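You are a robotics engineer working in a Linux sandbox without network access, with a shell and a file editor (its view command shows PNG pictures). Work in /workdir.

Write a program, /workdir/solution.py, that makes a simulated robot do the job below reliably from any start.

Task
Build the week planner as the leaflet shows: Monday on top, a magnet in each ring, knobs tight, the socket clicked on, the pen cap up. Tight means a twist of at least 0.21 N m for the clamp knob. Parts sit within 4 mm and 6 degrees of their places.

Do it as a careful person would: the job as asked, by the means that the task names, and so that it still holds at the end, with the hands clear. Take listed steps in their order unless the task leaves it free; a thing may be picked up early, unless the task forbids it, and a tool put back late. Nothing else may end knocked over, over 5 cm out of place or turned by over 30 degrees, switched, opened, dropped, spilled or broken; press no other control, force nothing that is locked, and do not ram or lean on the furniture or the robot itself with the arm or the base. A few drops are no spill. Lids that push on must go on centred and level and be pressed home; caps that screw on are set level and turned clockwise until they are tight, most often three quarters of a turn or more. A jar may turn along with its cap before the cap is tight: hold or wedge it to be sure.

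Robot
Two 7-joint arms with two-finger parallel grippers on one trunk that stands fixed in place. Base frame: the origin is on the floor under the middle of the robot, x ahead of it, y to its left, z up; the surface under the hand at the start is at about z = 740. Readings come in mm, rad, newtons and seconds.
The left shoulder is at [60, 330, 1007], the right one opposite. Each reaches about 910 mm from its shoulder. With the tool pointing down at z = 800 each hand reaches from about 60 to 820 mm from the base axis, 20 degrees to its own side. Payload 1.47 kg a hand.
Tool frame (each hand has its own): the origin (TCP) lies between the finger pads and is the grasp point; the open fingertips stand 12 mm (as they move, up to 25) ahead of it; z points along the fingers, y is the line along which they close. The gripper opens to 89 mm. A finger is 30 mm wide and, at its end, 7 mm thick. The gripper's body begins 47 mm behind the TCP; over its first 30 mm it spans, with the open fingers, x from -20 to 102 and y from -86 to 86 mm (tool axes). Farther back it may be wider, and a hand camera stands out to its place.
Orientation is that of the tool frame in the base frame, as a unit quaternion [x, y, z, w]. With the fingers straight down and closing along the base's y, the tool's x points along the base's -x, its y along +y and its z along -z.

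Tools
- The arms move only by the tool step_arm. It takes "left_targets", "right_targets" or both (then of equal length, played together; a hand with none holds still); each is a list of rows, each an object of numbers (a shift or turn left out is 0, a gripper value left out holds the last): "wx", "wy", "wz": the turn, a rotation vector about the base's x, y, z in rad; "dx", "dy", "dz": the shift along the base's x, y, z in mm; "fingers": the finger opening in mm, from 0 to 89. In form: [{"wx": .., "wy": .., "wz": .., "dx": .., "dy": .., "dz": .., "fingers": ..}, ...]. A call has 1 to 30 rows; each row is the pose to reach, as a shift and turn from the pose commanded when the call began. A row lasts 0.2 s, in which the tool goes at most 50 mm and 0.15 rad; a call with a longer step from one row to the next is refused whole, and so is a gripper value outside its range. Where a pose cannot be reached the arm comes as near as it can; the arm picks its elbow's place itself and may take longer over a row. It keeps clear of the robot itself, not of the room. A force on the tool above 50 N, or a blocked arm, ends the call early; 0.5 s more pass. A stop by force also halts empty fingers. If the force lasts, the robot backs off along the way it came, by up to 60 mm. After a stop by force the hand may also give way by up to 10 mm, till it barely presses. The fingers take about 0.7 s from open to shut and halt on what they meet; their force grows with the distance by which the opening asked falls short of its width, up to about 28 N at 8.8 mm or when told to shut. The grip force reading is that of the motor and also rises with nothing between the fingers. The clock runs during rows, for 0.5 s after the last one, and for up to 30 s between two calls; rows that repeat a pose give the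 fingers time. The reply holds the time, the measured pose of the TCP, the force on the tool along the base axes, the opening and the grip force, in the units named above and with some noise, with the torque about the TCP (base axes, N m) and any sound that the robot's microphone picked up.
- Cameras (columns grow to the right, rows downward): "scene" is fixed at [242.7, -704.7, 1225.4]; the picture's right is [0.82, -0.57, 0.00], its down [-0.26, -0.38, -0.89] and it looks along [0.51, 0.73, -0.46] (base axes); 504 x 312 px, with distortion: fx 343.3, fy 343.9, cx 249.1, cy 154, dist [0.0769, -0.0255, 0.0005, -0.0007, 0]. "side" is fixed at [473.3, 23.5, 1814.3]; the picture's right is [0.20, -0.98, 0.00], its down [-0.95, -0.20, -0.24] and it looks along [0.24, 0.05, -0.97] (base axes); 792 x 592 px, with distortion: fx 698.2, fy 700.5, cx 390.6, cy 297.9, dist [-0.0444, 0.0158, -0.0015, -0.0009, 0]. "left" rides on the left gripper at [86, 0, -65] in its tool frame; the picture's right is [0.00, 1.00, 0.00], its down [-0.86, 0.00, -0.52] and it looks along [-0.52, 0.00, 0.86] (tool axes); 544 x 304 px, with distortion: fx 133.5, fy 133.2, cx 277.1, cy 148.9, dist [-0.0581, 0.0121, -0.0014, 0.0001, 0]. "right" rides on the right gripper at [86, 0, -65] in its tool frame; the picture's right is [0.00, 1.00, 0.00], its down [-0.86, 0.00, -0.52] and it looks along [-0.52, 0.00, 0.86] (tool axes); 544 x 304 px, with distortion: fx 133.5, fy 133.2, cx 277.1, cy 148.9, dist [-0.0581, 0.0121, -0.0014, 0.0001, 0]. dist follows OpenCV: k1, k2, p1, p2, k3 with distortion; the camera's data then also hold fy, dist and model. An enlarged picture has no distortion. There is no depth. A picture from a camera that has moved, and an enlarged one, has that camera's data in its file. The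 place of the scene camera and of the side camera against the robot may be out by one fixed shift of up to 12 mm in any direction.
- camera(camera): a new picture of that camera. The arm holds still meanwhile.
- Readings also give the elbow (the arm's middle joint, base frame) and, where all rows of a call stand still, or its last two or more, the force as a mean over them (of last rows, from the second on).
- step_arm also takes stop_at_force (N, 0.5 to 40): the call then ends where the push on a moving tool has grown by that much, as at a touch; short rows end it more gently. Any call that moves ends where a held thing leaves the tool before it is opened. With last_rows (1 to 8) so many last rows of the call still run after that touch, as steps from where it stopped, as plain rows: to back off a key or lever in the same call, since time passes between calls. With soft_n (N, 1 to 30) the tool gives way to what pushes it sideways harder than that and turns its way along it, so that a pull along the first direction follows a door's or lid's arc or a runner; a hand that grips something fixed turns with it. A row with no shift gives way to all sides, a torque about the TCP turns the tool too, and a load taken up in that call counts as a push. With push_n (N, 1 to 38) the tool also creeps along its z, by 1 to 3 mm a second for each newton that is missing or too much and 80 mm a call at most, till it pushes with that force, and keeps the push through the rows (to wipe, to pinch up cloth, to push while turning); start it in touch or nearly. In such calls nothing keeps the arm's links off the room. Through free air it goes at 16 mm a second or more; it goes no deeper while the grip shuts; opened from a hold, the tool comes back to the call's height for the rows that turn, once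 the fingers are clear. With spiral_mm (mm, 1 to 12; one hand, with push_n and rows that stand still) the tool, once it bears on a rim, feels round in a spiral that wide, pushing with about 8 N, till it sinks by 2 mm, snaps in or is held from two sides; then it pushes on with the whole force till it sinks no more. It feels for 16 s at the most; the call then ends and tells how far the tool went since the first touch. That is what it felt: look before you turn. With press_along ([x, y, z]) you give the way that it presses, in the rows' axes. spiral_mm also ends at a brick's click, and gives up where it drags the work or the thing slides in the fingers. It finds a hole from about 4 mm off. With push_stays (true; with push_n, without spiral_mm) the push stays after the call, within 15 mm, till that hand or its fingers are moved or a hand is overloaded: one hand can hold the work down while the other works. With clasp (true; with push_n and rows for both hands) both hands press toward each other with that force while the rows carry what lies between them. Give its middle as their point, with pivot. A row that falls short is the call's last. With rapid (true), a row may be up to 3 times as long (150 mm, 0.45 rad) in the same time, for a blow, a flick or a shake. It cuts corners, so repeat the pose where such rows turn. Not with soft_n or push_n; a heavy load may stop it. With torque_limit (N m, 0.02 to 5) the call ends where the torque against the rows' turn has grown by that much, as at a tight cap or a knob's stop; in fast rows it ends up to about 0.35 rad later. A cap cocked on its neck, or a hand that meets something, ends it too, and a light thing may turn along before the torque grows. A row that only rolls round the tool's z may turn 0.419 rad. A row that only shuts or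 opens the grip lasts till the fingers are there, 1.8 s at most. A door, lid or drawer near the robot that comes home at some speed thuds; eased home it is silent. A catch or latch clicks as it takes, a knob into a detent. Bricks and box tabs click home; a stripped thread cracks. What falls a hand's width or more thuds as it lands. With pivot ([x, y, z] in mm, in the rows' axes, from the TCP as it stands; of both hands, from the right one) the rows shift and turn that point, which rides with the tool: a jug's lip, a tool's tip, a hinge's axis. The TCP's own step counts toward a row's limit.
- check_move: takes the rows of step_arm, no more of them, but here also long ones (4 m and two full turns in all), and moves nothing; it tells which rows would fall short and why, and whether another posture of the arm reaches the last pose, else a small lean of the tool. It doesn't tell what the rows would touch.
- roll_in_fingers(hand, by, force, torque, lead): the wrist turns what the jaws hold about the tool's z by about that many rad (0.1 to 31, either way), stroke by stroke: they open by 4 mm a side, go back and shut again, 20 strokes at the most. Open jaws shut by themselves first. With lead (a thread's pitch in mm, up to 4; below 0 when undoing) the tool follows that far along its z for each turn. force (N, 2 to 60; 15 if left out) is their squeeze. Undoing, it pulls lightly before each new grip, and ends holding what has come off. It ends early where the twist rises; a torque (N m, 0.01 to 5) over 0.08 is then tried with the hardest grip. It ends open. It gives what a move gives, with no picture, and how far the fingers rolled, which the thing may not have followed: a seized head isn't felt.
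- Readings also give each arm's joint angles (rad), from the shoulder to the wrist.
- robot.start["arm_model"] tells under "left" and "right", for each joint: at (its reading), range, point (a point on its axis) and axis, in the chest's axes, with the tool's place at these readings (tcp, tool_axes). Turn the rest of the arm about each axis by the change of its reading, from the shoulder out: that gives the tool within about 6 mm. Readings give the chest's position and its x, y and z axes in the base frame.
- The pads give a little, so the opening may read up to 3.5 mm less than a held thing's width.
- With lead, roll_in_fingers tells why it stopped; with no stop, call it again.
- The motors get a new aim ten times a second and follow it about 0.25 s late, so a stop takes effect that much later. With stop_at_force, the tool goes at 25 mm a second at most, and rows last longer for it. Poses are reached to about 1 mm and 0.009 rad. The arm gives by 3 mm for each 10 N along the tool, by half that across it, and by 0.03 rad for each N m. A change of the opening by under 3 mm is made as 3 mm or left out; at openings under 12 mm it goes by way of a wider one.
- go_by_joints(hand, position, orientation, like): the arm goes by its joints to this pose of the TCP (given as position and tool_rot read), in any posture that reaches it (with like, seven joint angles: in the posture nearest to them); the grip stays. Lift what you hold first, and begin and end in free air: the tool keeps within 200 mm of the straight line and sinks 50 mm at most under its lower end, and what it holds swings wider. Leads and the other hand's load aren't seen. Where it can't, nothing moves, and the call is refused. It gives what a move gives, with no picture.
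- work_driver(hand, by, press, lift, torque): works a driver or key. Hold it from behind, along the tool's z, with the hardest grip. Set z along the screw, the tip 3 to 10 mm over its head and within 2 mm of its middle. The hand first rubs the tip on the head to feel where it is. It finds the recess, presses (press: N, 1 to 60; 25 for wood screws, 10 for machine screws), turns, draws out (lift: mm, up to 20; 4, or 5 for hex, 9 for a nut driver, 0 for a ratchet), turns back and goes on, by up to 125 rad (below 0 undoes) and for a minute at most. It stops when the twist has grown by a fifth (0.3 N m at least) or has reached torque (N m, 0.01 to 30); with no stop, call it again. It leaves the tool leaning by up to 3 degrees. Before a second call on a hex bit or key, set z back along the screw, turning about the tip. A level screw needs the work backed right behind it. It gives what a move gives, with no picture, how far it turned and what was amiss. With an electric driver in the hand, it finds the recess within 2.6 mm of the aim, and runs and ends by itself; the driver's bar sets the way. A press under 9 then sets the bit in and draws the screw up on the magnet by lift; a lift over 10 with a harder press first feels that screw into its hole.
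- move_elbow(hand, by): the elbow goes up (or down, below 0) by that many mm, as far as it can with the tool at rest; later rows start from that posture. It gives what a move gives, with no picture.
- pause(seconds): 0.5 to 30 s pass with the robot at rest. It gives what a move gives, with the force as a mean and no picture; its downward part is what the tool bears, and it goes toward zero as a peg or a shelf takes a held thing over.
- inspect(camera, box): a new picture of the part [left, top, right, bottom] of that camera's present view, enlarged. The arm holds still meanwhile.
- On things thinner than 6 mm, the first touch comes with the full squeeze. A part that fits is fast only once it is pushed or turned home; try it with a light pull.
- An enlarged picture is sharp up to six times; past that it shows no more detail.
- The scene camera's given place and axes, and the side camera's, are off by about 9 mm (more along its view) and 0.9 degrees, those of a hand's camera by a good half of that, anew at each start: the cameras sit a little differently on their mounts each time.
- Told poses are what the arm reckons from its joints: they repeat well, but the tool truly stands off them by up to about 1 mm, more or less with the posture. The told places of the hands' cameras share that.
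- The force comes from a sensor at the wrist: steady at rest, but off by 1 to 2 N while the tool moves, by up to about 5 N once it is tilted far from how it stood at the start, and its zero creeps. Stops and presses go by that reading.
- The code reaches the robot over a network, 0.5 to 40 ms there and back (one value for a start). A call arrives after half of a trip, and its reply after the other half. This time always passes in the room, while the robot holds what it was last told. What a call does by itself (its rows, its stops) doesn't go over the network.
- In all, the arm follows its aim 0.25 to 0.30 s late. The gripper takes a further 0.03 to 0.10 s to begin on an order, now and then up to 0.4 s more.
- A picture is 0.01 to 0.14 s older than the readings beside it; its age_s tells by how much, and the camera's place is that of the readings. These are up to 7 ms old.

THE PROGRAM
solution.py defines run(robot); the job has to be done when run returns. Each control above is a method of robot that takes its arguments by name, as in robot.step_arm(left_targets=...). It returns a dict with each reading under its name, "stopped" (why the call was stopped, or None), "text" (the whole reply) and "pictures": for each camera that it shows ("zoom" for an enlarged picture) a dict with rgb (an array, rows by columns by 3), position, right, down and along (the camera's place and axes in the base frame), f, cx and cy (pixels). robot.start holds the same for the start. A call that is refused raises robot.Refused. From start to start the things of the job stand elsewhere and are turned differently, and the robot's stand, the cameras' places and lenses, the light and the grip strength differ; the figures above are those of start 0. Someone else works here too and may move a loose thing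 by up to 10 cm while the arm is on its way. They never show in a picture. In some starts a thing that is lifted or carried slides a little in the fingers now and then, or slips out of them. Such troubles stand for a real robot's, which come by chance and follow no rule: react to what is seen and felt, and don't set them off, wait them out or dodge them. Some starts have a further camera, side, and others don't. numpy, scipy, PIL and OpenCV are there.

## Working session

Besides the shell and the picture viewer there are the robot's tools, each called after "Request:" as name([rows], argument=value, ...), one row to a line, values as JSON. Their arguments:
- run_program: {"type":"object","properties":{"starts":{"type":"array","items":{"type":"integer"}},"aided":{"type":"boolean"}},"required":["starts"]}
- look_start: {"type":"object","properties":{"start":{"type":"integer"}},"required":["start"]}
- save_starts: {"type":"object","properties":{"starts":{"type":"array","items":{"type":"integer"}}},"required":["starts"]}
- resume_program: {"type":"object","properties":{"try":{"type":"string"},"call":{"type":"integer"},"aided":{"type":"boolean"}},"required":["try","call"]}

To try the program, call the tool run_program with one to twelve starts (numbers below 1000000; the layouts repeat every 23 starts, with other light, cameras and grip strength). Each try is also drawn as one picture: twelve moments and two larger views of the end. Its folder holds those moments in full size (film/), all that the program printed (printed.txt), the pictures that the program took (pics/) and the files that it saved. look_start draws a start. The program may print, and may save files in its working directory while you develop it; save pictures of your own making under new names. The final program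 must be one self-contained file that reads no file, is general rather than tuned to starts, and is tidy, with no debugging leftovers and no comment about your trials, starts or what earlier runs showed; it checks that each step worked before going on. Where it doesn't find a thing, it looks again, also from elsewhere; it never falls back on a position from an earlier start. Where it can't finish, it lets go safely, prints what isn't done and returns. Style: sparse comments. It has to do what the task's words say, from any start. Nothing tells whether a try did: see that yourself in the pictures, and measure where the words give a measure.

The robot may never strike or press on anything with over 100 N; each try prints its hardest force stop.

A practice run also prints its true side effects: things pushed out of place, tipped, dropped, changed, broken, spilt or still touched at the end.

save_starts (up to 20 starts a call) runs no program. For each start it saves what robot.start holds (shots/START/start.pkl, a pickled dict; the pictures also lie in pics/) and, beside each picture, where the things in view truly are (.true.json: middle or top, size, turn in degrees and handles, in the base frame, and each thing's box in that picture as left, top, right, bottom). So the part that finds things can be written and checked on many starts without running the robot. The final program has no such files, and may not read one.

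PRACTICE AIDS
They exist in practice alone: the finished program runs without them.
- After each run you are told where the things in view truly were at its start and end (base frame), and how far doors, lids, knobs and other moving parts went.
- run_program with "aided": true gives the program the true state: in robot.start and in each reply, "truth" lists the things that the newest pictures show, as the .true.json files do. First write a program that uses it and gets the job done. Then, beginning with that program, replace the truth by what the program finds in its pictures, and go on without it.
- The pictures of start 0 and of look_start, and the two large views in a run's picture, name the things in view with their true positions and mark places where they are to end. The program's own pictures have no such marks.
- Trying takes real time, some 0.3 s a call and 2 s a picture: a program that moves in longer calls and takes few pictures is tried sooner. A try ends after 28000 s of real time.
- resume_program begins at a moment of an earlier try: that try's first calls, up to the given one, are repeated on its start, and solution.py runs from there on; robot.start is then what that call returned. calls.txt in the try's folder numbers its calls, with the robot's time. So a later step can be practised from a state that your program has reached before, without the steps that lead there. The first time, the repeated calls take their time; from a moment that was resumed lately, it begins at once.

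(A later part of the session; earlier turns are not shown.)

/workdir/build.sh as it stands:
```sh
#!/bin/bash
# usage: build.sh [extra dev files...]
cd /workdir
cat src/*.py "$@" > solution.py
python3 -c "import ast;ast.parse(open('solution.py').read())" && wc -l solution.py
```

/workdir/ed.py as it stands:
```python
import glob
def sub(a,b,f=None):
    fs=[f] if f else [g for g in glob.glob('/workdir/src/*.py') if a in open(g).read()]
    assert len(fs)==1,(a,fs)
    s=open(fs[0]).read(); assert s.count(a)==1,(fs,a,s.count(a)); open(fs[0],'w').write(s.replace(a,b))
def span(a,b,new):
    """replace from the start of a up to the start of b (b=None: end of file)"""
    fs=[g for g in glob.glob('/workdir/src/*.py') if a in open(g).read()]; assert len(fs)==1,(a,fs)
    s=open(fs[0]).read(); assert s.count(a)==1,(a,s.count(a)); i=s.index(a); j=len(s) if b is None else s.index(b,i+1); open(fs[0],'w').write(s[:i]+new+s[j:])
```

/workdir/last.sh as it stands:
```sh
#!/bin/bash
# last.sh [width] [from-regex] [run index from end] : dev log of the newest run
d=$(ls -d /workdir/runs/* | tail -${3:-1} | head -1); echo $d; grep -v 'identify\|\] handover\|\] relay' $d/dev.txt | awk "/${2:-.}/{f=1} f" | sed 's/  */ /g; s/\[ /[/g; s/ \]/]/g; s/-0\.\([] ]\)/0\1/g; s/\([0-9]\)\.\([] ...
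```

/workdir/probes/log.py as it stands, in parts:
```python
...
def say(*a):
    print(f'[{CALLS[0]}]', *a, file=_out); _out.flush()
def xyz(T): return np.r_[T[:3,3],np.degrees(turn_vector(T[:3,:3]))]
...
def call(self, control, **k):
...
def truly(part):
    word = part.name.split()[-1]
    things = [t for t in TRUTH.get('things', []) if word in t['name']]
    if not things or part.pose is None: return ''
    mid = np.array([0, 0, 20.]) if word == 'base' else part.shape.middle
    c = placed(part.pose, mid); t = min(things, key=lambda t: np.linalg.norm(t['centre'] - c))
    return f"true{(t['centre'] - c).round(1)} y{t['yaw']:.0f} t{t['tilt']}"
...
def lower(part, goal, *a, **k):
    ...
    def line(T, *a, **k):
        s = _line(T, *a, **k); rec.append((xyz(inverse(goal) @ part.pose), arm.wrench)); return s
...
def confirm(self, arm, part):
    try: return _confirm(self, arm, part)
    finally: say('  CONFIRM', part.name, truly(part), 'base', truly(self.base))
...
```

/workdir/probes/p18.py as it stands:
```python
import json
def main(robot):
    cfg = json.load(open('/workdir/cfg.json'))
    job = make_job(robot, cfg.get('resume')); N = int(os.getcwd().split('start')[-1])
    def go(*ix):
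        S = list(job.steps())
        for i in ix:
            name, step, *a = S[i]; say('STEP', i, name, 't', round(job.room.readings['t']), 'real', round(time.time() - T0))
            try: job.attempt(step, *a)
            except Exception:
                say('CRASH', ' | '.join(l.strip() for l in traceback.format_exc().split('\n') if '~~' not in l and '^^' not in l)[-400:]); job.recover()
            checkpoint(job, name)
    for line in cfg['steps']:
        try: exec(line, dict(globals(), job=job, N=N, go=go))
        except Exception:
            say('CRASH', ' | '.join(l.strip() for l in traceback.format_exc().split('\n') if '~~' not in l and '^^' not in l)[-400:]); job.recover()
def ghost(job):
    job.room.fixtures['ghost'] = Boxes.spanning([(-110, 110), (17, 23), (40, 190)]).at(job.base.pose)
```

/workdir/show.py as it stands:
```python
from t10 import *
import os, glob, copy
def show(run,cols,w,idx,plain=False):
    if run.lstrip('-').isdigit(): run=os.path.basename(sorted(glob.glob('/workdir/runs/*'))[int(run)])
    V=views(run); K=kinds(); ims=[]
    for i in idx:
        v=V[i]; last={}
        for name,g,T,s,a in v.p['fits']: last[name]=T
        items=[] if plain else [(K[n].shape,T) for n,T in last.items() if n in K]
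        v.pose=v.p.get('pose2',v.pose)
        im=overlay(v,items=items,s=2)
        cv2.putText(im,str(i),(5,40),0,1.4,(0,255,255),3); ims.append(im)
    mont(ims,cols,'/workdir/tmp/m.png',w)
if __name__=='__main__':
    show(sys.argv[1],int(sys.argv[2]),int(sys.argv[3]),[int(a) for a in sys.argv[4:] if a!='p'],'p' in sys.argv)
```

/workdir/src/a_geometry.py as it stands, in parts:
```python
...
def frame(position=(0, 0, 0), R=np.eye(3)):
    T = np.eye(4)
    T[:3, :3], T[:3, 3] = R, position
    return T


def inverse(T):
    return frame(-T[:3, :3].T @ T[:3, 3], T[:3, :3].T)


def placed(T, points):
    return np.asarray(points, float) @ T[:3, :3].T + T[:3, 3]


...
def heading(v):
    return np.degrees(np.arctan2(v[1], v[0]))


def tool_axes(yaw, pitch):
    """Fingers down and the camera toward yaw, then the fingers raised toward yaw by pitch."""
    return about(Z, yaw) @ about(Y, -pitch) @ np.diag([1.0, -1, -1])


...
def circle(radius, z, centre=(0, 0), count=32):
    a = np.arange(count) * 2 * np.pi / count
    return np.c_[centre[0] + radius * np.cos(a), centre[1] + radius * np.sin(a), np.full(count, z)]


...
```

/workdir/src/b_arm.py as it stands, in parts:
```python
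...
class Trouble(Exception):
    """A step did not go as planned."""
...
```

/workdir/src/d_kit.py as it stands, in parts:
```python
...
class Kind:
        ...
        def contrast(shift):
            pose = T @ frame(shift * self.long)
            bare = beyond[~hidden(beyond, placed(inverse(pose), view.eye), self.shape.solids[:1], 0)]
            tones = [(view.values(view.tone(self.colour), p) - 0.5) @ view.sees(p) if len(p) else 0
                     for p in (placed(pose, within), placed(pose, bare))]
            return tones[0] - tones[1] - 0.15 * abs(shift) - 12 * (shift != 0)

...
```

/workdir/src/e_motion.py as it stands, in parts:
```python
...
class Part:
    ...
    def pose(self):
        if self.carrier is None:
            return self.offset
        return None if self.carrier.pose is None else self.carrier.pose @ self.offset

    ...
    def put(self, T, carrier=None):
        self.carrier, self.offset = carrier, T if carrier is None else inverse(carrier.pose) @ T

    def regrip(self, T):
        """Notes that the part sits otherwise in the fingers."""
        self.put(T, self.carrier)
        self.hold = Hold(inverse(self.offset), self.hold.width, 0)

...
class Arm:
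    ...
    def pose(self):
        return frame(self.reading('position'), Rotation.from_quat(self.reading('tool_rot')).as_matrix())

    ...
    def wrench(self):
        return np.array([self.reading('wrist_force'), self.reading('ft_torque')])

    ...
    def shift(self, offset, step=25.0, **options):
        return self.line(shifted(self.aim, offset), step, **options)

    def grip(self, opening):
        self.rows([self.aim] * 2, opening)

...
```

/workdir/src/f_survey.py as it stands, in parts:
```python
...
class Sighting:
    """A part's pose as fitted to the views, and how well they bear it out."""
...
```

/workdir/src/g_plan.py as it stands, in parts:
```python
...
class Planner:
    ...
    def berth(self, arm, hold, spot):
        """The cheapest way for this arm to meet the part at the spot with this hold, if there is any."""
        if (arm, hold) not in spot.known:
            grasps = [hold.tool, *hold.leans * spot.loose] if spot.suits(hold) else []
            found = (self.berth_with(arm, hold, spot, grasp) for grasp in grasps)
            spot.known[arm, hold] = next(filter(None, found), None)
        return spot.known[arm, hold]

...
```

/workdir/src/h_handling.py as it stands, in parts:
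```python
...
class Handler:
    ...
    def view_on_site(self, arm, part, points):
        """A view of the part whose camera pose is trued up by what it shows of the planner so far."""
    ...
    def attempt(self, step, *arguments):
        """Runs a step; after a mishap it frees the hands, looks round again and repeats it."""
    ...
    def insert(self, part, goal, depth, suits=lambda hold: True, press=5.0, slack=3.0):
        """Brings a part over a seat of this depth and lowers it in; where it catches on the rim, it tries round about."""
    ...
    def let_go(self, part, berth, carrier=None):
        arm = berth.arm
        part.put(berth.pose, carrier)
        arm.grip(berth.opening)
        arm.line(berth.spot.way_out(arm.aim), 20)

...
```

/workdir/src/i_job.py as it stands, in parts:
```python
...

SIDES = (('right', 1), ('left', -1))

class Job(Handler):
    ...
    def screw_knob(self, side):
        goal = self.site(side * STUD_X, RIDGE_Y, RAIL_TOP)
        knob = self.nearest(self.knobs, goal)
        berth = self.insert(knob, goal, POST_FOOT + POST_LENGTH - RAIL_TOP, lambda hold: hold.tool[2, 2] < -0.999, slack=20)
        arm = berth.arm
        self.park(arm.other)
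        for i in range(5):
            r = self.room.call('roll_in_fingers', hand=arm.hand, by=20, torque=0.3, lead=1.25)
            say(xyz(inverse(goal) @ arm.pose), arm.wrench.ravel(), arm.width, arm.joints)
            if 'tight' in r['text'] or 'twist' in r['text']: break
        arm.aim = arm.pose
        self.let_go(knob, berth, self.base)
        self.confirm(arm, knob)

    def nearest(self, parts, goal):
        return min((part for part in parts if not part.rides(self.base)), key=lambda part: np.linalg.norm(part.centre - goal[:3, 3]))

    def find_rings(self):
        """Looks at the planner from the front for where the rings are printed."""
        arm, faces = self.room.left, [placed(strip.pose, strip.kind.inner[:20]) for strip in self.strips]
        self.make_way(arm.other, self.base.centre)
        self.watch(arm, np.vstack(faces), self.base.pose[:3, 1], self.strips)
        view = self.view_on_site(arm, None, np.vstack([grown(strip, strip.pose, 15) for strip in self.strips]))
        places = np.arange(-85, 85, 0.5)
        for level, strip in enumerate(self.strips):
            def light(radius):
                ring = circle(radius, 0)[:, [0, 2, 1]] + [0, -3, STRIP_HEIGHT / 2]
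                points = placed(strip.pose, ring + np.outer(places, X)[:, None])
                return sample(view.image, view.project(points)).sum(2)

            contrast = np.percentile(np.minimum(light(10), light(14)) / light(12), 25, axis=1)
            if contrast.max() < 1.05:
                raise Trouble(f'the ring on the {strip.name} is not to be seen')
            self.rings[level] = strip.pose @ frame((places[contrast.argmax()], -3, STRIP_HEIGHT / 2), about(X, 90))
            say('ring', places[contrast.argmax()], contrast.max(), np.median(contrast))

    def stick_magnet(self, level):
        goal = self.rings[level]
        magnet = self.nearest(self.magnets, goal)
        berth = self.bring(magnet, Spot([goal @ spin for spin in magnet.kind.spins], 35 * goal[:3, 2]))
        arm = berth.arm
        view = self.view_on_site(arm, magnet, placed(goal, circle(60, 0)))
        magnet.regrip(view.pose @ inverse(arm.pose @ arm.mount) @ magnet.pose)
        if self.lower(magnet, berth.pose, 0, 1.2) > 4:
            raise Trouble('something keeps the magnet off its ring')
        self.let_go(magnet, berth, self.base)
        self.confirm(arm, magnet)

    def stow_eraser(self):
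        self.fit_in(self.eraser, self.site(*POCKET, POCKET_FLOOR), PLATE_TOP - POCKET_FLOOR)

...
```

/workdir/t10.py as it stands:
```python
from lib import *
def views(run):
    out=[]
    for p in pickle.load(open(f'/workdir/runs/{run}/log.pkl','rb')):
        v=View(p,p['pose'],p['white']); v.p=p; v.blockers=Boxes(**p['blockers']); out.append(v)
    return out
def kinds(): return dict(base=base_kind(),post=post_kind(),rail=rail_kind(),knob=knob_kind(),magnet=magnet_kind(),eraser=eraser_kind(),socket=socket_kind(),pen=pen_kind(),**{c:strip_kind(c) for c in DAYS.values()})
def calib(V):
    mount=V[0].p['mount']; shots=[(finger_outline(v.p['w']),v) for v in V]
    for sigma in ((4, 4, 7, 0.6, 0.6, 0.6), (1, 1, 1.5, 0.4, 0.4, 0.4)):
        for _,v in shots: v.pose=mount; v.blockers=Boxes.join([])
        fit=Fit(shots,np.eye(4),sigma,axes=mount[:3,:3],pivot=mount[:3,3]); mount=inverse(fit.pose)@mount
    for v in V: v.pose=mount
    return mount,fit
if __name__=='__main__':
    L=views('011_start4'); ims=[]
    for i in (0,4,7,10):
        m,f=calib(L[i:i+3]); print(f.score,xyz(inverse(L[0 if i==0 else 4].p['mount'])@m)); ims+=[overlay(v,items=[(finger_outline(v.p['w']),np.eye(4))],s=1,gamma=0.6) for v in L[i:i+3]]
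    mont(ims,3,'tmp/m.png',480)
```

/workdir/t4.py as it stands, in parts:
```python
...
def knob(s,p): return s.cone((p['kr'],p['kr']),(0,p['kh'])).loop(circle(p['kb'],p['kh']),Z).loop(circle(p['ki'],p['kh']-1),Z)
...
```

```bash
cd /workdir && ./last.sh 230 'STEP 13' | head -64 | grep -v 'TAKE\|STEP'; sed -n 875,893p runs/028_start0/calls.txt | cut -c1-150
```

```text
/workdir/runs/028_start0
[741] see magnet [113] q 0.62 n 158 mm 0.30 d [-0.38 -0.63 -0.66] [0.05 -0.11 -0.05]
[745] see magnet [114] q 0.38 n 102 mm 0.30 d [0.57 0.01 -0.2] [-0.01 -0.15 0]
[747] see magnet [115] q 0.36 n 102 mm 0.30 d [0.12 0.02 -0.16] [0 -0.02 0]
[747] see magnet [115] q 0.37 n 102 mm 0.30 d [0.45 0.01 -0.5] [0.01 0.07 0]
[747] held 15.2 true[0 0.3 0.1] y-82 t0
[751] see magnet [116] q 0.21 n 102 mm 0.30 d [0.16 0.03 0.09] [0 -0.05 0]
[751] see magnet [116] q 0.22 n 102 mm 0.30 d [0.61 0.06 0.53] [0 0.03 0.01]
[752] site 117 q 0.79 n 520 d [-2.6 0.96 -0.66] [-0.21 0.12 -0.11] eye [509 0 831]
[763] lower end [0 -0.2 -3.4 0.1 0.1 0.1] F [-1.4 -0.1 0.2 0 0 0] steps 11 maxlat 1.4 maxT 0.05 Fz -1:-1 -3:1
[766] site 118 q 0.78 n 596 d [0.32 -0.07 0.76] [-0.1 -0.06 0.02] eye [485 0 831]
[766] see magnet [118] q 0.47 n 140 mm 0.30 d [0.03 0.65 -1.37] [0 0.14 -0.03]
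[766] CONFIRM magnet true[0.9 1.1 -0.6] y-90 t90 base true[0.9 -0.9 0.4] y-90 t0
[770] see magnet [119] q 0.61 n 158 mm 0.30 d [0.12 -0.73 -0.76] [0.04 -0.12 -0.22]
[774] see magnet [120] q 0.33 n 102 mm 0.30 d [0.24 0.1 -0.41] [0.03 -0.08 0]
[776] see magnet [121] q 0.34 n 98 mm 0.30 d [0.09 0.1 -0.1] [0.03 -0.03 0]
[776] see magnet [121] q 0.35 n 98 mm 0.30 d [0.5 0.2 -0.55] [0.02 0.05 0]
[776] held 14.8 true[-0.4 -0.2 -0.7] y-91 t0
[782] see magnet [122] q 0.29 n 98 mm 0.30 d [0.17 -0.17 0.08] [0 -0.03 -0.07]
[782] see magnet [122] q 0.30 n 102 mm 0.30 d [0.55 -0.52 0.15] [0 -0.02 -0.04]
[783] site 123 q 0.85 n 439 d [-0.01 -0.06 -0.19] [0 -0.62 -0.29] eye [508 118 862]
[791] lower end [0.2 -0.3 -0.2 0 0.1 -0.1] F [-1.2 -0.4 0.1 0 0 0] steps 8 maxlat 1.2 maxT 0.02 Fz -0:1
[794] site 124 q 0.66 n 485 d [2.56 -1.93 0.21] [-0.04 0.22 -0.44] eye [485 119 860]
[794] see magnet [124] q 0.52 n 155 mm 0.30 d [-1.35 1.79 -2.38] [0 -0.35 0.5]
[794] CONFIRM magnet true[1.1 0.6 -1.6] y-88 t90 base true[0.9 -0.9 0.4] y-90 t0
[801] see magnet [125] q 0.62 n 159 mm 0.30 d [0.03 0.53 0.06] [0.06 0.03 0.09]
[805] see magnet [126] q 0.34 n 102 mm 0.30 d [-0.37 -0.08 0.11] [0.05 -0.17 0]
[807] see magnet [127] q 0.34 n 102 mm 0.30 d [-0.04 -0.04 -0.04] [0.02 -0.03 0]
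[807] see magnet [127] q 0.35 n 102 mm 0.30 d [-0.3 -0.11 -0.33] [0.08 -0.25 0]
[807] held 15.2 true[0 0.3 -0.1] y-67 t0
[815] see magnet [128] q 0.37 n 102 mm 0.30 d [0.05 0.03 -0.02] [0 -0.01 -0.03]
[815] see magnet [128] q 0.38 n 102 mm 0.30 d [0.22 0.2 -0.03] [0 0 -0.15]
[816] site 129 q 0.67 n 407 d [1.03 -0.37 1.01] [0.01 0.06 -0.16] eye [511 -120 856]
[824] lower end [-0.2 0.6 -0.5 0.1 0.2 0] F [-2.4 1.1 1.8 0 0 0] steps 8 maxlat 2.4 maxT 0.06 Fz -1:2
[827] site 130 q 0.68 n 543 d [1.04 -0.62 1.02] [0.13 -0.17 -0.16] eye [488 -121 857]
[827] see magnet [130] q 0.60 n 142 mm 0.30 d [-0.22 0.21 0.87] [-0.01 0.12 0.02]
[827] CONFIRM magnet true[0.8 -0.4 1.5] y-92 t90 base true[0.9 -0.9 0.4] y-90 t0
[832] see magnet [131] q 0.58 n 139 mm 0.30 d [0.29 -0.08 0.39] [0.01 0 -0.11]
[836] see magnet [132] q 0.36 n 96 mm 0.30 d [-0.5 -0.02 -0.01] [0.01 0.07 0]
[838] see magnet [133] q 0.41 n 96 mm 0.30 d [-0.03 -0.02 -0.06] [-0.01 0.03 0]
[838] see magnet [133] q 0.42 n 96 mm 0.30 d [-0.11 -0.02 -0.19] [-0.01 0.02 0]
[838] held 15.2 true[0.6 0.4 0.3] y-107 t0
[845] see magnet [134] q 0.29 n 97 mm 0.30 d [-0.4 -0.32 0.34] [0 0.01 0.04]
[845] see magnet [134] q 0.33 n 97 mm 0.30 d [-1.36 0.02 0.04] [0 0.29 0.3]
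[846] site 135 q 0.80 n 323 d [1.86 -1.3 1.13] [0.06 0.22 0.18] eye [490 118 779]
[855] lower end [-0.6 0.5 -0.5 0.2 0 0.1] F [-3.5 -0.2 0.6 0 0 -0.1] steps 9 maxlat 3.5 maxT 0.06 Fz -0:1 -1:4
[858] site 136 q 0.74 n 440 d [1.03 -1.47 1.04] [0.06 0.02 0.15] eye [471 104 792]
[858] see magnet [136] q 0.60 n 124 mm 0.30 d [0.48 2.72 -4.4] [0 -0.85 0.37]
[858] TROUBLE the magnet is not in its place
[858] CONFIRM magnet true[0.3 1.6 -3.6] y92 t91 base true[-0.1 -0.9 0.4] y-90 t0
[875] found 137 142 0.6 
[883] see magnet [143] q 0.37 n 159 mm 0.30 d [-6.59 -0.27 -0.16] [0 -0.04 0.37]
[887] see magnet [144] q 0.21 n 104 mm 0.30 d [0.91 -1.15 2.04] [0 -0.03 -0.01]
[889] see magnet [145] q 0.08 n 104 mm 0.30 d [-0.3 0.21 -0.2] [0 0.02 0.03]
[889] see magnet [145] q 0.05 n 102 mm 0.30 d [-0.47 -0.39 0.68] [-0.01 1.57 0.9]
875 1290.7 s inspect
876 1295.7 s go_by_joints
877 1297.4 s go_by_joints
878 1299.0 s step_arm
879 1301.3 s go_by_joints
880 1303.5 s go_by_joints
881 1304.6 s go_by_joints
882 1305.7 s step_arm
883 1305.7 s inspect
884 1306.5 s step_arm
885 1308.5 s step_arm
886 1309.7 s step_arm
887 1309.7 s inspect
888 1313.3 s step_arm
889 1313.3 s inspect
890 1314.8 s go_by_joints
891 1316.1 s go_by_joints
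892 1318.2 s go_by_joints
893 1319.7 s step_arm
```

```bash
cd /workdir && python3 show.py -1 3 500 117 118 124 135 136 143 
```

```text
(no output)
```

View /workdir/tmp/m.png

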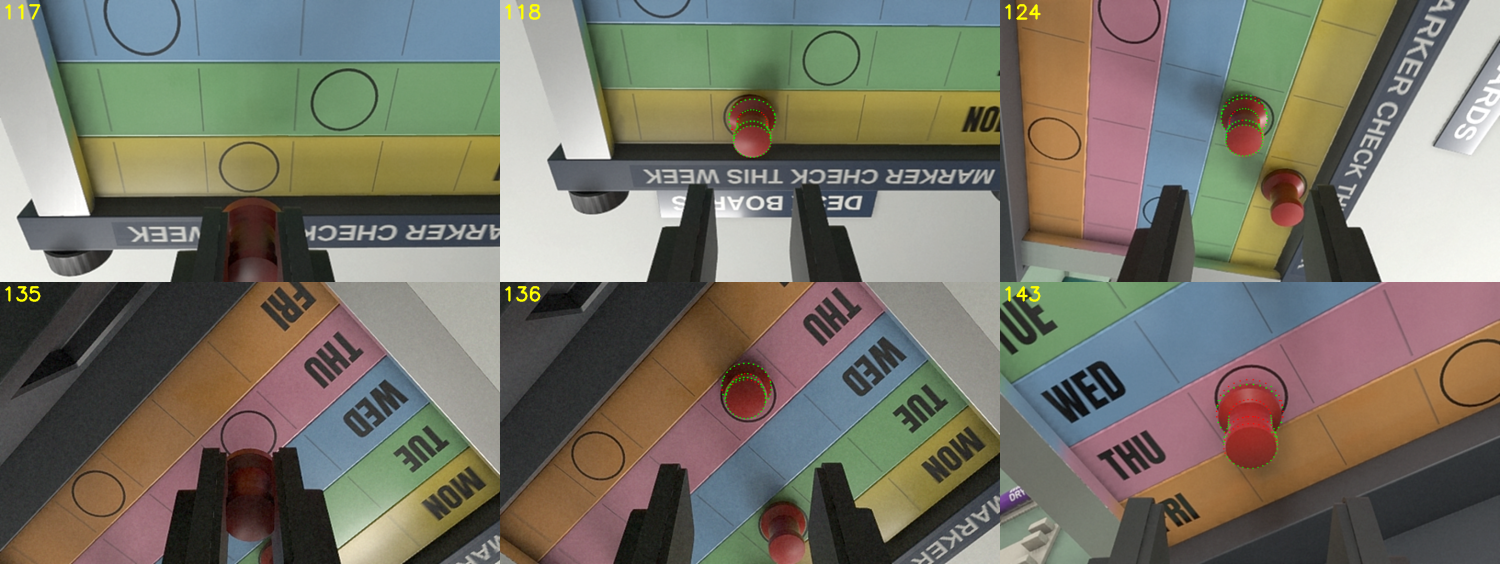

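```bash
cd /workdir && cat show.py | head -40; python3 show.py -1 4 380 114 116 120 122 131 132 133 134 
```

```text
from t10 import *
import os, glob, copy
def show(run,cols,w,idx,plain=False):
    if run.lstrip('-').isdigit(): run=os.path.basename(sorted(glob.glob('/workdir/runs/*'))[int(run)])
    V=views(run); K=kinds(); ims=[]
    for i in idx:
        v=V[i]; last={}
        for name,g,T,s,a in v.p['fits']: last[name]=T
        items=[] if plain else [(K[n].shape,T) for n,T in last.items() if n in K]
        v.pose=v.p.get('pose2',v.pose)
        im=overlay(v,items=items,s=2)
        cv2.putText(im,str(i),(5,40),0,1.4,(0,255,255),3); ims.append(im)
    mont(ims,cols,'/workdir/tmp/m.png',w)
if __name__=='__main__':
    show(sys.argv[1],int(sys.argv[2]),int(sys.argv[3]),[int(a) for a in sys.argv[4:] if a!='p'],'p' in sys.argv)
```

View /workdir/tmp/m.png

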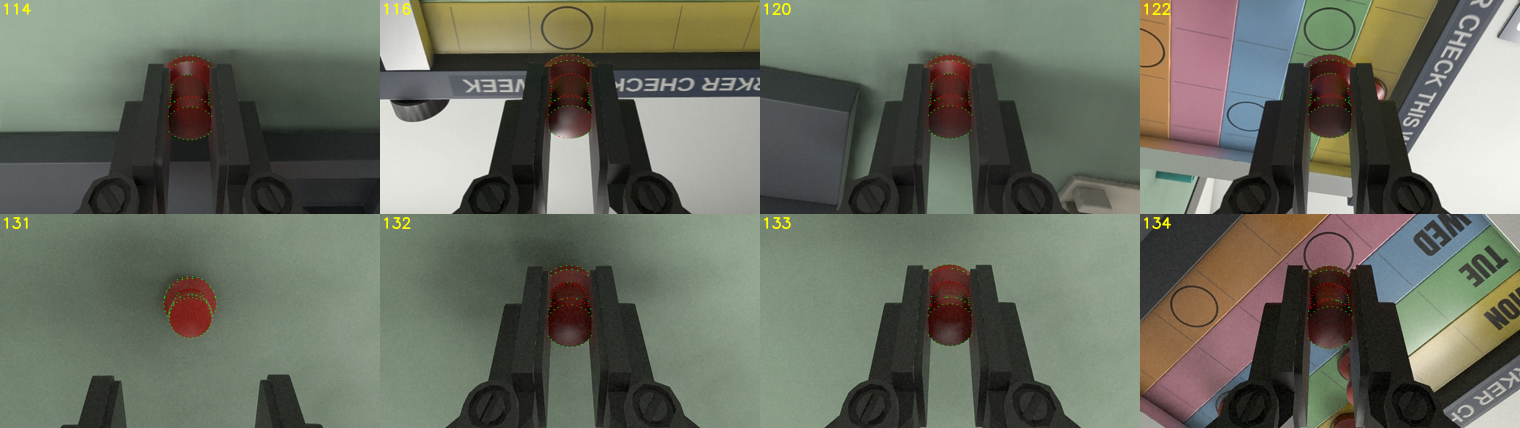

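```bash
cd /workdir && cat > tmp/e2.py <<'EOF'
import sys; sys.path.insert(0,'/workdir')
from ed import *
span("        for i in range(5):\n            r = self.room.call('roll", "    def nearest(", """        seated = berth.pose @ inverse(knob.offset)
        knob.put(berth.pose, self.base)
        for _ in range(9):
            reply = self.room.call('roll_in_fingers', hand=arm.hand, by=8.5, torque=KNOB_TORQUE, lead=1.25)
            say(xyz(inverse(goal) @ arm.pose)[:3], arm.wrench.ravel(), arm.width, arm.joints)
            arm.aim = arm.pose
            if 'rose to the torque' in reply['text']:
                break
            arm.line(frame(seated[:3, 3] + 2 * Z, tool_axes(heading(arm.aim[:3, 0]), 0)), 5, stop_at_force=8)
        else:
            raise Trouble('the knob does not get tight')
        self.let_go(knob, berth, self.base)
        self.confirm(arm, knob)

""")
sub("SIDES = (", "KNOB_TORQUE = 0.3\nSIDES = (")
span("        view = self.view_on_site(arm, magnet, placed(goal, circle(60, 0)))", "    def stow_eraser", """        surround = placed(goal, circle(60, 0))
        view = self.view_on_site(arm, magnet, surround)
        magnet.regrip(view.pose @ inverse(arm.pose @ arm.mount) @ magnet.pose)
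        if self.lower(magnet, berth.pose, 0, 1.2) > 4:
            raise Trouble('something keeps the magnet off its ring')
        def miss():
            sighting = Sighting(magnet.kind, berth.pose, [self.view_on_site(arm, magnet, surround)], (3, 3, 0.7, 0.5, 0.5, 0), goal[:3, :3])
            off = placed(inverse(goal), sighting.pose[:3, 3]); say('MISS', off, '%.2f' % sighting.quality, truly(magnet), arm.wrench.ravel())
            return off
        miss()
        magnet.put(berth.pose, self.base)
        for _ in range(3):
            arm.grip(berth.opening)
            off = goal[:3, :3] @ (miss() * [1, 1, 0])
            if np.linalg.norm(off) < 1.5:
                break
            arm.shift(off, 5)
            arm.grip(4)
            arm.shift(-off, 1, stop_at_force=10)
            miss()
        self.let_go(magnet, berth, self.base)
        miss()

""")
sub("            say('ring', places[contrast.argmax()], contrast.max(), np.median(contrast))\n", "")
EOF
python3 tmp/e2.py
python3 - <<'EOF'
s=open('/workdir/probes/p18.py').read()
s=s.replace("try: job.attempt(step, *a)","try: job.attempt(step, *a) if i < 12 or i == 18 else step(*a)")
open('/workdir/probes/p18.py','w').write(s)
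EOF
./build.sh probes/log.py probes/p18.py
```

```text
2027 solution.py
```

Request:
run_program(starts=[1], aided=true)

```text
start 1: the program ran to its end; ended at 1609 s after 1113 calls; force stops 0; side effects: none; picture: runs/029_start1/film.png
truly, at the start (base frame, mm): planner base middle [703.0, 21.0, 760.0], turned -62.0 degrees; grooved post middle [691.0, -155.0, 751.0], turned -90.0 degrees; grooved post middle [689.0, -228.0, 751.0], turned -89.0 degrees; head rail middle [645.0, -279.0, 750.0], turned 3.0 degrees; day strip middle [775.0, 368.0, 755.0], turned -89.0 degrees; pin magnet middle [528.0, 147.0, 751.0], turned -100.0 degrees; day strip middle [576.0, 314.0, 755.0], turned -66.0 degrees; pin magnet middle [524.0, 100.0, 751.0], turned -114.0 degrees; day strip middle [752.0, 355.0, 759.0], turned -90.0 degrees; pin magnet middle [536.0, 33.0, 751.0], turned -92.0 degrees; day strip middle [644.0, 355.0, 759.0], turned -90.0 degrees; pin magnet middle [542.0, -5.0, 751.0], turned -91.0 degrees; day strip middle [680.0, 355.0, 759.0], turned -90.0 degrees; pin magnet middle [521.0, -87.0, 751.0], turned -92.0 degrees; planner pen middle [825.0, 320.0, 751.0], turned -180.0 degrees; mini eraser middle [886.0, -358.0, 753.0], turned -17.0 degrees
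truly, at the end (base frame, mm): planner base middle [639.0, 21.0, 760.0], turned -90.0 degrees; grooved post middle [658.0, -94.0, 856.0], turned 89.0 degrees; grooved post middle [660.0, 135.0, 856.0], turned -90.0 degrees; head rail middle [659.0, 20.0, 944.0], turned 90.0 degrees; day strip middle [659.0, 20.0, 795.0], turned -90.0 degrees; pin magnet middle [611.0, -12.0, 766.0], turned 135.0 degrees; day strip middle [659.0, 21.0, 825.0], turned -90.0 degrees; pin magnet middle [645.0, 59.0, 825.0], turned -89.0 degrees; day strip middle [659.0, 21.0, 855.0], turned -90.0 degrees; pin magnet middle [645.0, 20.0, 882.0], turned 65.0 degrees; day strip middle [659.0, 21.0, 885.0], turned -90.0 degrees; pin magnet middle [644.0, -14.0, 915.0], turned 89.0 degrees; day strip middle [659.0, 21.0, 915.0], turned -90.0 degrees; pin magnet middle [644.0, -50.0, 855.0], turned 88.0 degrees; planner pen middle [825.0, 320.0, 751.0], turned -180.0 degrees; mini eraser middle [610.0, 80.0, 761.0], turned 90.0 degrees
```

```bash
cd /workdir && ./last.sh 200 | grep TROUBLE | head; ./last.sh 215 'STEP 10' | grep -v ' see \| site \|roll_in_fingers fingers rolled: [0-9.]* | strokes: [0-9]*$\|held' | head -100
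```

```text
[192] TROUBLE the Wednesday strip has slipped out
[536] TROUBLE the right arm was stopped on its way
[611] TROUBLE the knob is not between the fingers
[935] TROUBLE the base is not where it was
[1037] TROUBLE the left arm has no way to [453 -146 809]
[1092] TROUBLE the pen is out of reach
/workdir/runs/029_start1
[597] STEP 10 the right knob t 695 real 771
[597] TAKE knob right c4.4 h[0 0 27] o50 [560 -368 767] z[0 0 -1] x[1 0.3 0] -> [659 -99 980] z[0 0 -1] x[0.3 -1 0]
[611] TROUBLE the knob is not between the fingers
[624] found 96 101 0.8 knob [611 -376 746]
[624] TAKE knob right c4.2 h[0 0 27] o50 [611 -376 767] z[0 0 -1] x[0.9 0.5 0] -> [659 -99 980] z[0 0 -1] x[0.3 -1 0]
[646] lined True base true[0.1 0.6 -0.3] y-90 t0
[660] lower end [-0.2 -0.1 7.2 0.1 0.3 -0.1] F [0 0.3 3.7 -0.1 0.1 0] steps 14 maxlat 0.5 maxT 0.14 Fz 7:4
[666] [-2.64 -0.8 33.37] [0.2 -0.2 0.7 0.06 0 0.01] 45.1 [0.34 0.65 0.09 1.07 -0.12 1.44 0.82]
[668] [-0.74 -0.09 29.97] [0 -0.3 0.2 0.05 -0.03 0.01] 44.9 [0.24 0.64 0.2 1.11 -0.12 1.4 -0.11]
[670] [-1.04 -1 30.07] [0 0 0.4 0.01 -0.04 0.01] 44.9 [0.48 0.63 -0.18 1.12 0.11 1.39 2]
[672] [-0.54 -0.89 29.17] [0 -0.3 0.4 0.05 -0.02 0.01] 44.9 [0.39 0.6 -0.04 1.17 0.03 1.35 1.11]
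[674] ~ roll_in_fingers fingers rolled: 3.526 | strokes: 4 | stopped: the twist at the wrist rose to the torque asked for
[674] [-0.74 -0.09 30.67] [-0.1 -0.4 0.3 0.08 -0.04 0.02] 45.1 [0.39 0.64 -0.04 1.1 0.03 1.41 1.08]
[677] CONFIRM knob base true[0.1 0.6 -0.3] y-90 t0
[677] STEP 11 the left knob t 954 real 1122
[677] TAKE knob right c3.1 h[0 0 27] o50 [699 -396 767] z[0 0 -1] x[0.3 1 0] -> [522 -140 767] z[0 0 -1] x[0.9 0.5 0]
[699] TAKE knob left c4.4 h[0 0 27] o50 [524 -139 767] z[0 0 -1] x[-0.7 -0.7 0] -> [660 140 981] z[0 0 -1] x[0.3 -1 0]
[726] lined True base true[0.1 0.6 -0.3] y-90 t0
[744] lower end [1 -0.1 8 -0.1 0.5 -0.2] F [-0.3 -0.4 7 -0.1 0.1 0] steps 18 maxlat 1.1 maxT 0.26 Fz 8:6 8:3 8:7 8:3 8:7
[750] [0.96 -0.9 34.03] [-0.3 -0.6 -0.1 0.08 -0.04 0] 44.4 [0.2 0.58 0.18 1.19 -0.11 1.39 -0.02]
[752] [-0.85 -0.11 28.53] [0.3 -0.4 -0.3 0.03 0.06 -0.01] 44.4 [-0.01 0.61 0.49 1.22 -0.28 1.38 -2.15]
[754] [0.15 0.89 28.73] [0.2 -0.4 -0.5 0.03 0.05 -0.01] 44.4 [0.11 0.61 0.31 1.17 -0.18 1.41 -1.28]
[756] [0.05 0.59 28.43] [0.6 -0.3 -0.6 0.03 0.1 -0.01] 44.4 [0.2 0.58 0.15 1.2 -0.07 1.37 -0.41]
[758] ~ roll_in_fingers fingers rolled: 3.77 | strokes: 4 | stopped: the twist at the wrist rose to the torque asked for
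[758] [0.65 0.8 29.23] [0.3 -0.7 -0.5 0.11 0.07 0] 44.9 [0.22 0.58 0.13 1.2 -0.07 1.37 -0.28]
[761] CONFIRM knob base true[0.1 0.6 -0.3] y-90 t0
[761] STEP 12 finding the rings t 1219 real 1547
[770] STEP 13 the Monday magnet t 1233 real 1559
[770] TAKE magnet left c3.2 h[-3 0 33] o36 [541 -3 775] z[0.18 -0.18 -0.97] x[0.7 -0.7 0.3] -> [624 -15 919] z[0.97 0 -0.26] x[-0.3 0 -1]
[796] lower end [-0.1 -0.1 -1.7 0.1 0.1 0.1] F [-2.2 0.6 0.5 0 0 0] steps 9 maxlat 2.2 maxT 0.05 Fz -0:1 -2:2
[797] MISS [0.46 -1.05 -0.29] 0.26 true[1 0.5 -0.4] y89 t90 [-3 -0.1 -0.1 0.06 -0.11 0.1]
[799] MISS [-0.08 -0.05 0.13] 0.42 true[-0.3 0.7 -0.3] y89 t91 [-0.6 -0.5 -0.3 0.07 -0.12 0.1]
[802] MISS [0.75 -0.11 -0.07] 0.59 true[-0.3 0.7 -0.3] y89 t91 [-0.4 -0.9 -0.4 0.08 -0.12 0.14]
[802] STEP 14 the Tuesday magnet t 1265 real 1601
[802] TAKE magnet left c2.8 h[0 0 33] o36 [536 33 772] z[0 0 -1] x[-0.9 -0.5 0] -> [623 21 885] z[1 0 0] x[0 1 -0.3]
[826] lower end [0.4 0.4 -2.7 -0.1 0.1 0] F [-1.6 -0.9 0.7 0 0.1 0.1] steps 10 maxlat 1.6 maxT 0.13 Fz -3:2
[827] MISS [-1.02 -0.78 0.11] 0.20 true[-1.1 2 -1.8] y87 t91 [-1.9 -1.4 -0.5 0.06 -0.14 0.17]
[829] MISS [-3.6 -5.02 0.02] 0.31 true[-0.5 3.7 -5.3] y75 t90 [-0.7 -1.1 -0.7 0.06 -0.15 0.17]
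[833] MISS [-1.07 -3.15 -0.49] 0.14 true[0.5 0.7 -2.3] y55 t91 [-1.2 1.7 -3.3 0.09 -0.09 0.17]
[835] MISS [-1.69 -4.23 0.08] 0.31 true[-0.5 0.7 -4.3] y79 t90 [-0.6 -1 -0.3 0.07 -0.1 0.16]
[839] MISS [1.89 -2.63 -0.32] 0.15 true[-0.5 -1.3 -1.3] y44 t92 [-0.4 -1 -2.6 0.07 -0.12 0.19]
[841] MISS [1.25 -2.68 0.14] 0.32 true[-0.5 -1.3 -3.3] y79 t90 [-0.7 -0.9 -0.5 0.07 -0.13 0.15]
[845] MISS [0.45 -3.18 -0.43] 0.15 true[0.5 -1.3 -2.3] y45 t92 [-0.4 -0.8 -2.3 0.05 -0.05 0.18]
[848] MISS [2.05 -2.31 -0.15] 0.55 true[-0.5 -1.3 -3.3] y69 t91 [-0.3 -0.9 -0.5 0.06 -0.13 0.14]
[848] STEP 15 the Wednesday magnet t 1308 real 1678
[848] TAKE magnet left c2.9 h[0 0 33] o36 [522 -87 774] z[0 0 -1] x[-0.9 -0.5 0] -> [623 -51 855] z[1 0 0] x[0 1 -0.3]
[874] lower end [0.2 0 -0.8 0.1 -0.1 -0.1] F [-1.5 -0.4 0.1 0 0 0] steps 8 maxlat 1.5 maxT 0.06 Fz -1:1
[875] MISS [-0.43 0.18 -0.02] 0.16 true[0.1 0.8 -0.3] y89 t90 [-1.8 -1.5 -0.5 0.05 -0.18 0.22]
[877] MISS [-0.16 0.17 0.15] 0.34 true[-0.2 0.7 -0.3] y89 t90 [-1 -0.9 -0.9 0.07 -0.17 0.16]
[880] MISS [-0.29 0.16 0] 0.55 true[-0.2 0.7 -0.3] y89 t90 [-0.1 -0.9 -0.6 0.08 -0.14 0.16]
[880] STEP 16 the Thursday magnet t 1338 real 1714
[880] TAKE magnet left c3.1 h[0 0 33] o36 [525 100 775] z[0 0 -1] x[1 0 0] -> [624 57 825] z[1 0 0] x[0 -0.9 0.5]
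[902] lower end [-1.1 -0.1 1.9 0.1 0.1 0] F [1.1 0 -2.7 0 0.1 0] steps 4 maxlat 1.1 maxT 0.08 Fz 2:-1
[903] MISS [1.07 0.32 -0.07] 0.24 true[0.2 0.8 0.3] y-88 t90 [0.3 -1.2 -3.4 0.06 -0.07 0.19]
[905] MISS [-1.1 -0.76 0.44] 0.51 true[-0.7 1.7 -0.3] y-93 t89 [-0.4 -0.6 -0.7 0.07 -0.15 0.11]
[908] MISS [-1.57 -0.65 0.16] 0.48 true[-0.7 1.7 -0.3] y-93 t89 [-0.3 -1.2 -0.4 0.07 -0.12 0.21]
[908] STEP 17 the Friday magnet t 1368 real 1749
[908] TAKE magnet left c3.8 h[-9 0 35] o36 [524 140 775] z[0.25 0.43 -0.87] x[-0.4 -0.7 -0.5] -> [622 -15 804] z[0.87 0 -0.5] x[0.5 0 0.9]
[932] lower end [0.5 0.2 1 0 0.1 0.2] F [-2.1 0 0 0 0 0] steps 7 maxlat 2.1 maxT 0.04 Fz 1:2
[933] MISS [0.14 0.52 0.44] 0.28 true[0.6 0.3 1.2] y90 t90 [-2.3 -0.7 -0.6 0.08 -0.13 0.13]
[935] TROUBLE the base is not where it was
[935] CRASH n.py", line 1799, in stick_magnet | off = goal[:3, :3] @ (miss() * [1, 1, 0]) | File "solution.py", line 1792, in miss | sighting = Sighting(magnet.kind, berth.pose, [self.view_on_site(arm, magnet, surro
[950] found 164 169 0.6 
[950] STEP 18 the eraser t 1411 real 1799
[950] TAKE eraser right c6.7 h[10 0 33] o41 [878 -355 772] z[0.48 -0.14 -0.87] x[0.8 -0.2 0.5] -> [532 -180 773] z[0.5 0 -0.87] x[0.9 0 0.5]
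[971] TAKE eraser right c3.5 h[0 4 31] o89 [543 -176 770] z[0 -0.26 -0.97] x[0 1 -0.3] -> [606 80 780] z[0.26 0 -0.97] x[-1 0 -0.3]
[994] lined True true[0.1 -0.5 0] y90 t0 base true[-0.9 0.6 -0.3] y-90 t0
[1012] lower end [1.3 -0.2 1.2 0 0 0.1] F [-0.1 1.1 5.3 -0.2 0.1 0] steps 18 maxlat 1.3 maxT 0.15 Fz 1:2 1:3 1:4 1:5
[1015] CONFIRM eraser true[0.5 -0.1 -0.2] y90 t0 base true[-0.9 0.6 -0.3] y-90 t0
[1015] STEP 19 standing the socket t 1487 real 1901
[1015] TAKE socket right c2.7 h[-4 0 48] o46 [715 -361 788] z[0.25 -0.07 -0.97] x[-0.9 0.2 -0.3] -> [601 -91 804] z[0.26 0 -0.97] x[-1 0 -0.3]
[1037] TROUBLE the left arm has no way to [453 -146 809]
[1037] CRASH in insert | self.watch(arm.other, points, arm.pose[:3, 1], [part], [lowered, lowered.at(frame(-HOVER * arm.pose[:3, 2]))]) | File "solution.py", line 1410, in watch | return arm.travel(T, opening=89, av
[1061] found 187 192 0.6 
[1061] STEP 20 clicking the socket on t 1546 real 1975
[1068] press 25 -90 right [-0.08 -0.01 -0.18] [-0.1 -0.1 -0.1] [0 -0.01 -0.01]
[1069] press 25 -90 right [0.12 -0.11 -0.88] [0.1 -0.1 -0.1] [0.01 0 -0.01]
[1070] press 25 -90 right [-0.08 0.29 -1.98] [-0.2 0.1 0.1] [-0.01 -0.02 -0.01]
[1071] press 25 -90 right [-0.18 0.09 -4.18] [-0.1 -0.3 0] [0.03 -0.01 0.02]
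[1072] press 25 -90 right [-0.08 -0.01 -5.08] [0 -0.1 0.2] [0 0.01 0]
[1073] press 25 -90 right [-0.18 0.29 -6.08] [0.1 -0.2 0.1] [0.03 0.03 0.01]
[1074] press 25 -90 right [-0.08 0.09 -7.08] [0.3 -0.2 0] [0.03 0.04 0.01]
[1075] press 25 -90 right [-0.18 0.09 -8.38] [0.1 -0.1 0.1] [0.01 0.03 0]
[1076] press 25 -90 right [-0.18 0.19 -9.18] [0.2 0 0.1] [-0.01 0.03 0.01]
[1077] press 25 -90 right [0.02 0.19 -10.38] [0.1 0.2 -0.3] [-0.03 0 -0.01]
[1078] press 25 -90 right [-0.08 -0.01 -12.48] [0.3 0 0] [0.01 0.05 0]
[1079] press 25 -90 right [-0.28 0.09 -13.58] [0 0.1 0] [-0.01 0.01 0]
[1080] press 25 -90 right [-0.28 0.29 -14.48] [-0.1 0.1 0.1] [-0.01 -0.02 0]
[1081] press 25 -90 right [-0.38 0.19 -15.88] [0.1 0.2 0] [-0.03 0.01 0]
[1082] press 25 -90 right [-0.28 0.49 -16.78] [-0.1 0.1 0] [-0.02 -0.02 0]
[1083] press 25 -90 right [-0.18 0.29 -17.68] [0.2 0.1 0.2] [-0.02 0.04 0]
[1084] press 25 -90 right [-0.38 0.19 -18.78] [0.1 0.2 -0.1] [-0.01 0.01 -0.01]
[1085] press 25 -90 right [-0.08 0.19 -19.88] [0.1 0.2 0] [-0.03 0.01 -0.01]
[1086] press 25 -90 right [-0.48 0.19 -21.98] [-0.2 0.1 0.2] [-0.02 0 -0.01]
[1087] press 25 -90 right [-0.28 0.19 -22.88] [0 -0.2 0] [0.02 0 0]
[1092] CONFIRM socket base true[-0.9 0.6 -0.3] y-90 t0
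[1092] STEP 21 the pen t 1579 real 1998
[1092] TROUBLE the pen is out of reach
[1092] CRASH - PEN_FLOOR) | File "solution.py", line 1725, in fit_in | berth = self.insert(part, goal, depth, **options) | File "solution.py", line 1555, in insert | berth = self.bring(part, spot) | File "solution.p
```

```bash
cd /workdir && ./last.sh 150 'STEP 14' | head -16 | grep ' see \| site '; ./last.sh 150 'STEP 17' | head -16 | grep ' see \| site '
```

```text
[805] see magnet [128] q 0.60 n 158 mm 0.30 d [0.14 -0.06 0.81] [0.01 -0.06 0.17]
[809] see magnet [129] q 0.43 n 102 mm 0.30 d [-0.39 -0.25 0.1] [0 0.01 0]
[811] see magnet [130] q 0.39 n 102 mm 0.30 d [-0.01 -0.05 0.05] [-0.01 0 0]
[811] see magnet [130] q 0.40 n 102 mm 0.30 d [-0.08 -0.09 0.14] [0 -0.02 0]
[815] see magnet [131] q 0.29 n 102 mm 0.30 d [0.03 -0.05 0.02] [0 -0.01 -0.02]
[815] see magnet [131] q 0.30 n 102 mm 0.30 d [0.12 -0.14 0.04] [0 0 0.02]
[816] site 132 q 0.84 n 406 d [-1.59 1.09 -1.02] [0.02 -1.05 -0.14] eye [526 102 863]
[827] site 133 q 0.72 n 417 d [1.52 -0.59 -0.62] [-0.02 -0.21 -0.13] eye [563 103 861]
[827] see magnet [133] q 0.20 n 94 mm 0.30 d [-0.11 1.02 -0.77] [0 0.04 0.03]
[829] site 134 q 0.72 n 473 d [-0.36 -0.63 0.03] [-0.12 -0.34 -0.17] eye [563 103 861]
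[913] see magnet [157] q 0.59 n 167 mm 0.30 d [0.05 0.7 0.17] [0.03 0 -0.12]
[917] see magnet [158] q 0.24 n 117 mm 0.30 d [-0.1 -0.25 0.31] [-0.05 0 0.01]
[919] see magnet [159] q 0.32 n 117 mm 0.30 d [0.06 0.09 -0.02] [0.01 -0.01 0]
[919] see magnet [159] q 0.32 n 117 mm 0.30 d [0.16 0.26 -0.12] [-0.28 0.16 0]
[924] see magnet [160] q 0.29 n 117 mm 0.30 d [-0.06 -0.09 0] [-0.01 -0.01 -0.02]
[924] see magnet [160] q 0.31 n 117 mm 0.30 d [-0.02 -0.07 -0.01] [-0.01 -0.22 -0.02]
[925] site 161 q 0.61 n 481 d [-0.27 0.24 -0.27] [-0.36 0.04 -0.19] eye [574 -15 907]
[933] site 162 q 0.55 n 317 d [-1.24 0.43 -0.82] [-0.26 -0.16 -0.15] eye [608 -14 906]
[933] see magnet [162] q 0.28 n 120 mm 0.30 d [-0.45 -0.14 0.51] [0 -0.06 -0.01]
[935] site 163 q 0.47 n 331 d [-1.03 0.69 -0.55] [-0.38 -0.06 -0.17] eye [608 -13 907]
```

```bash
cd /workdir && python3 show.py -1 3 500 132 133 134 161 162 163 p
```

```text
(no output)
```

View /workdir/tmp/m.png

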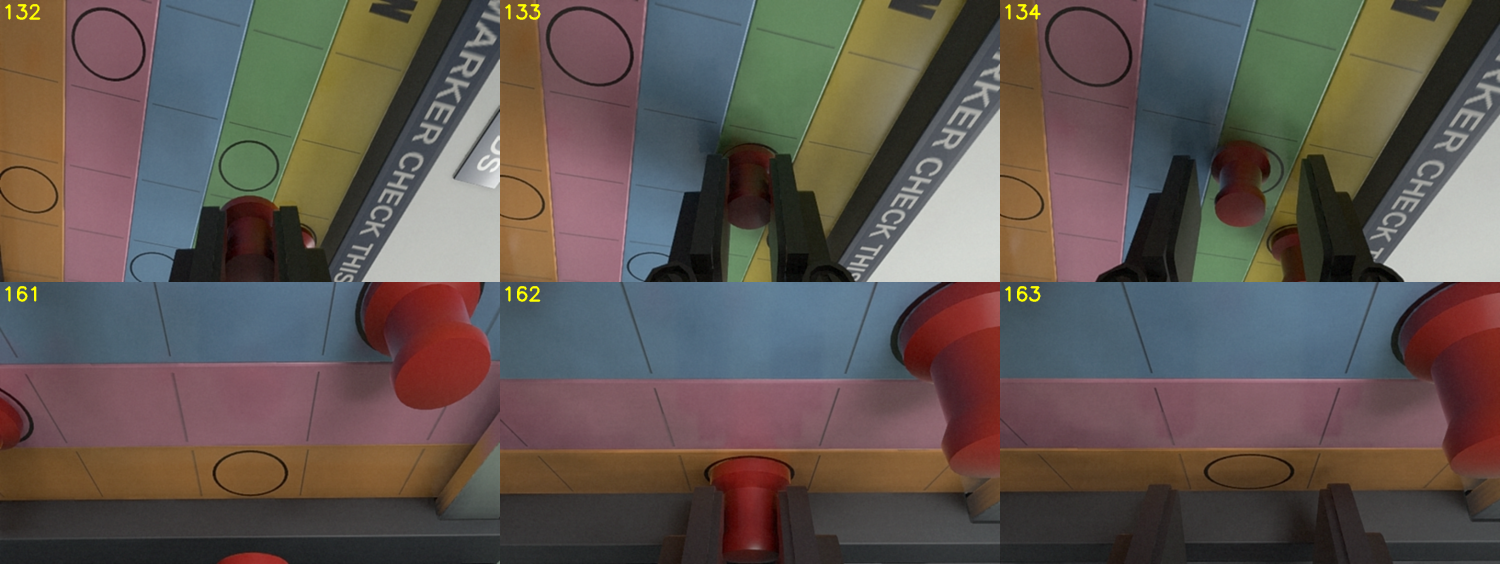

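```bash
cd /workdir && python3 show.py -1 3 500 158 160 162 130 131 133; grep -n "magnet\|planner_" runs/029_start1/printed.txt | head -5; ls runs/029_start1 | head -30 | tr '\n' ' '
```

```text
calls.txt ck_1015.pkl ck_1061.pkl ck_1092.pkl ck_1108.pkl ck_125.pkl ck_178.pkl ck_297.pkl ck_32.pkl ck_359.pkl ck_417.pkl ck_470.pkl ck_520.pkl ck_55.pkl ck_597.pkl ck_677.pkl ck_761.pkl ck_770.pkl ck_802.pkl ck_848.pkl ck_880.pkl ck_908.pkl ck_950.pkl dev.txt film film.png log.pkl pics printed.txt solution.py 
```

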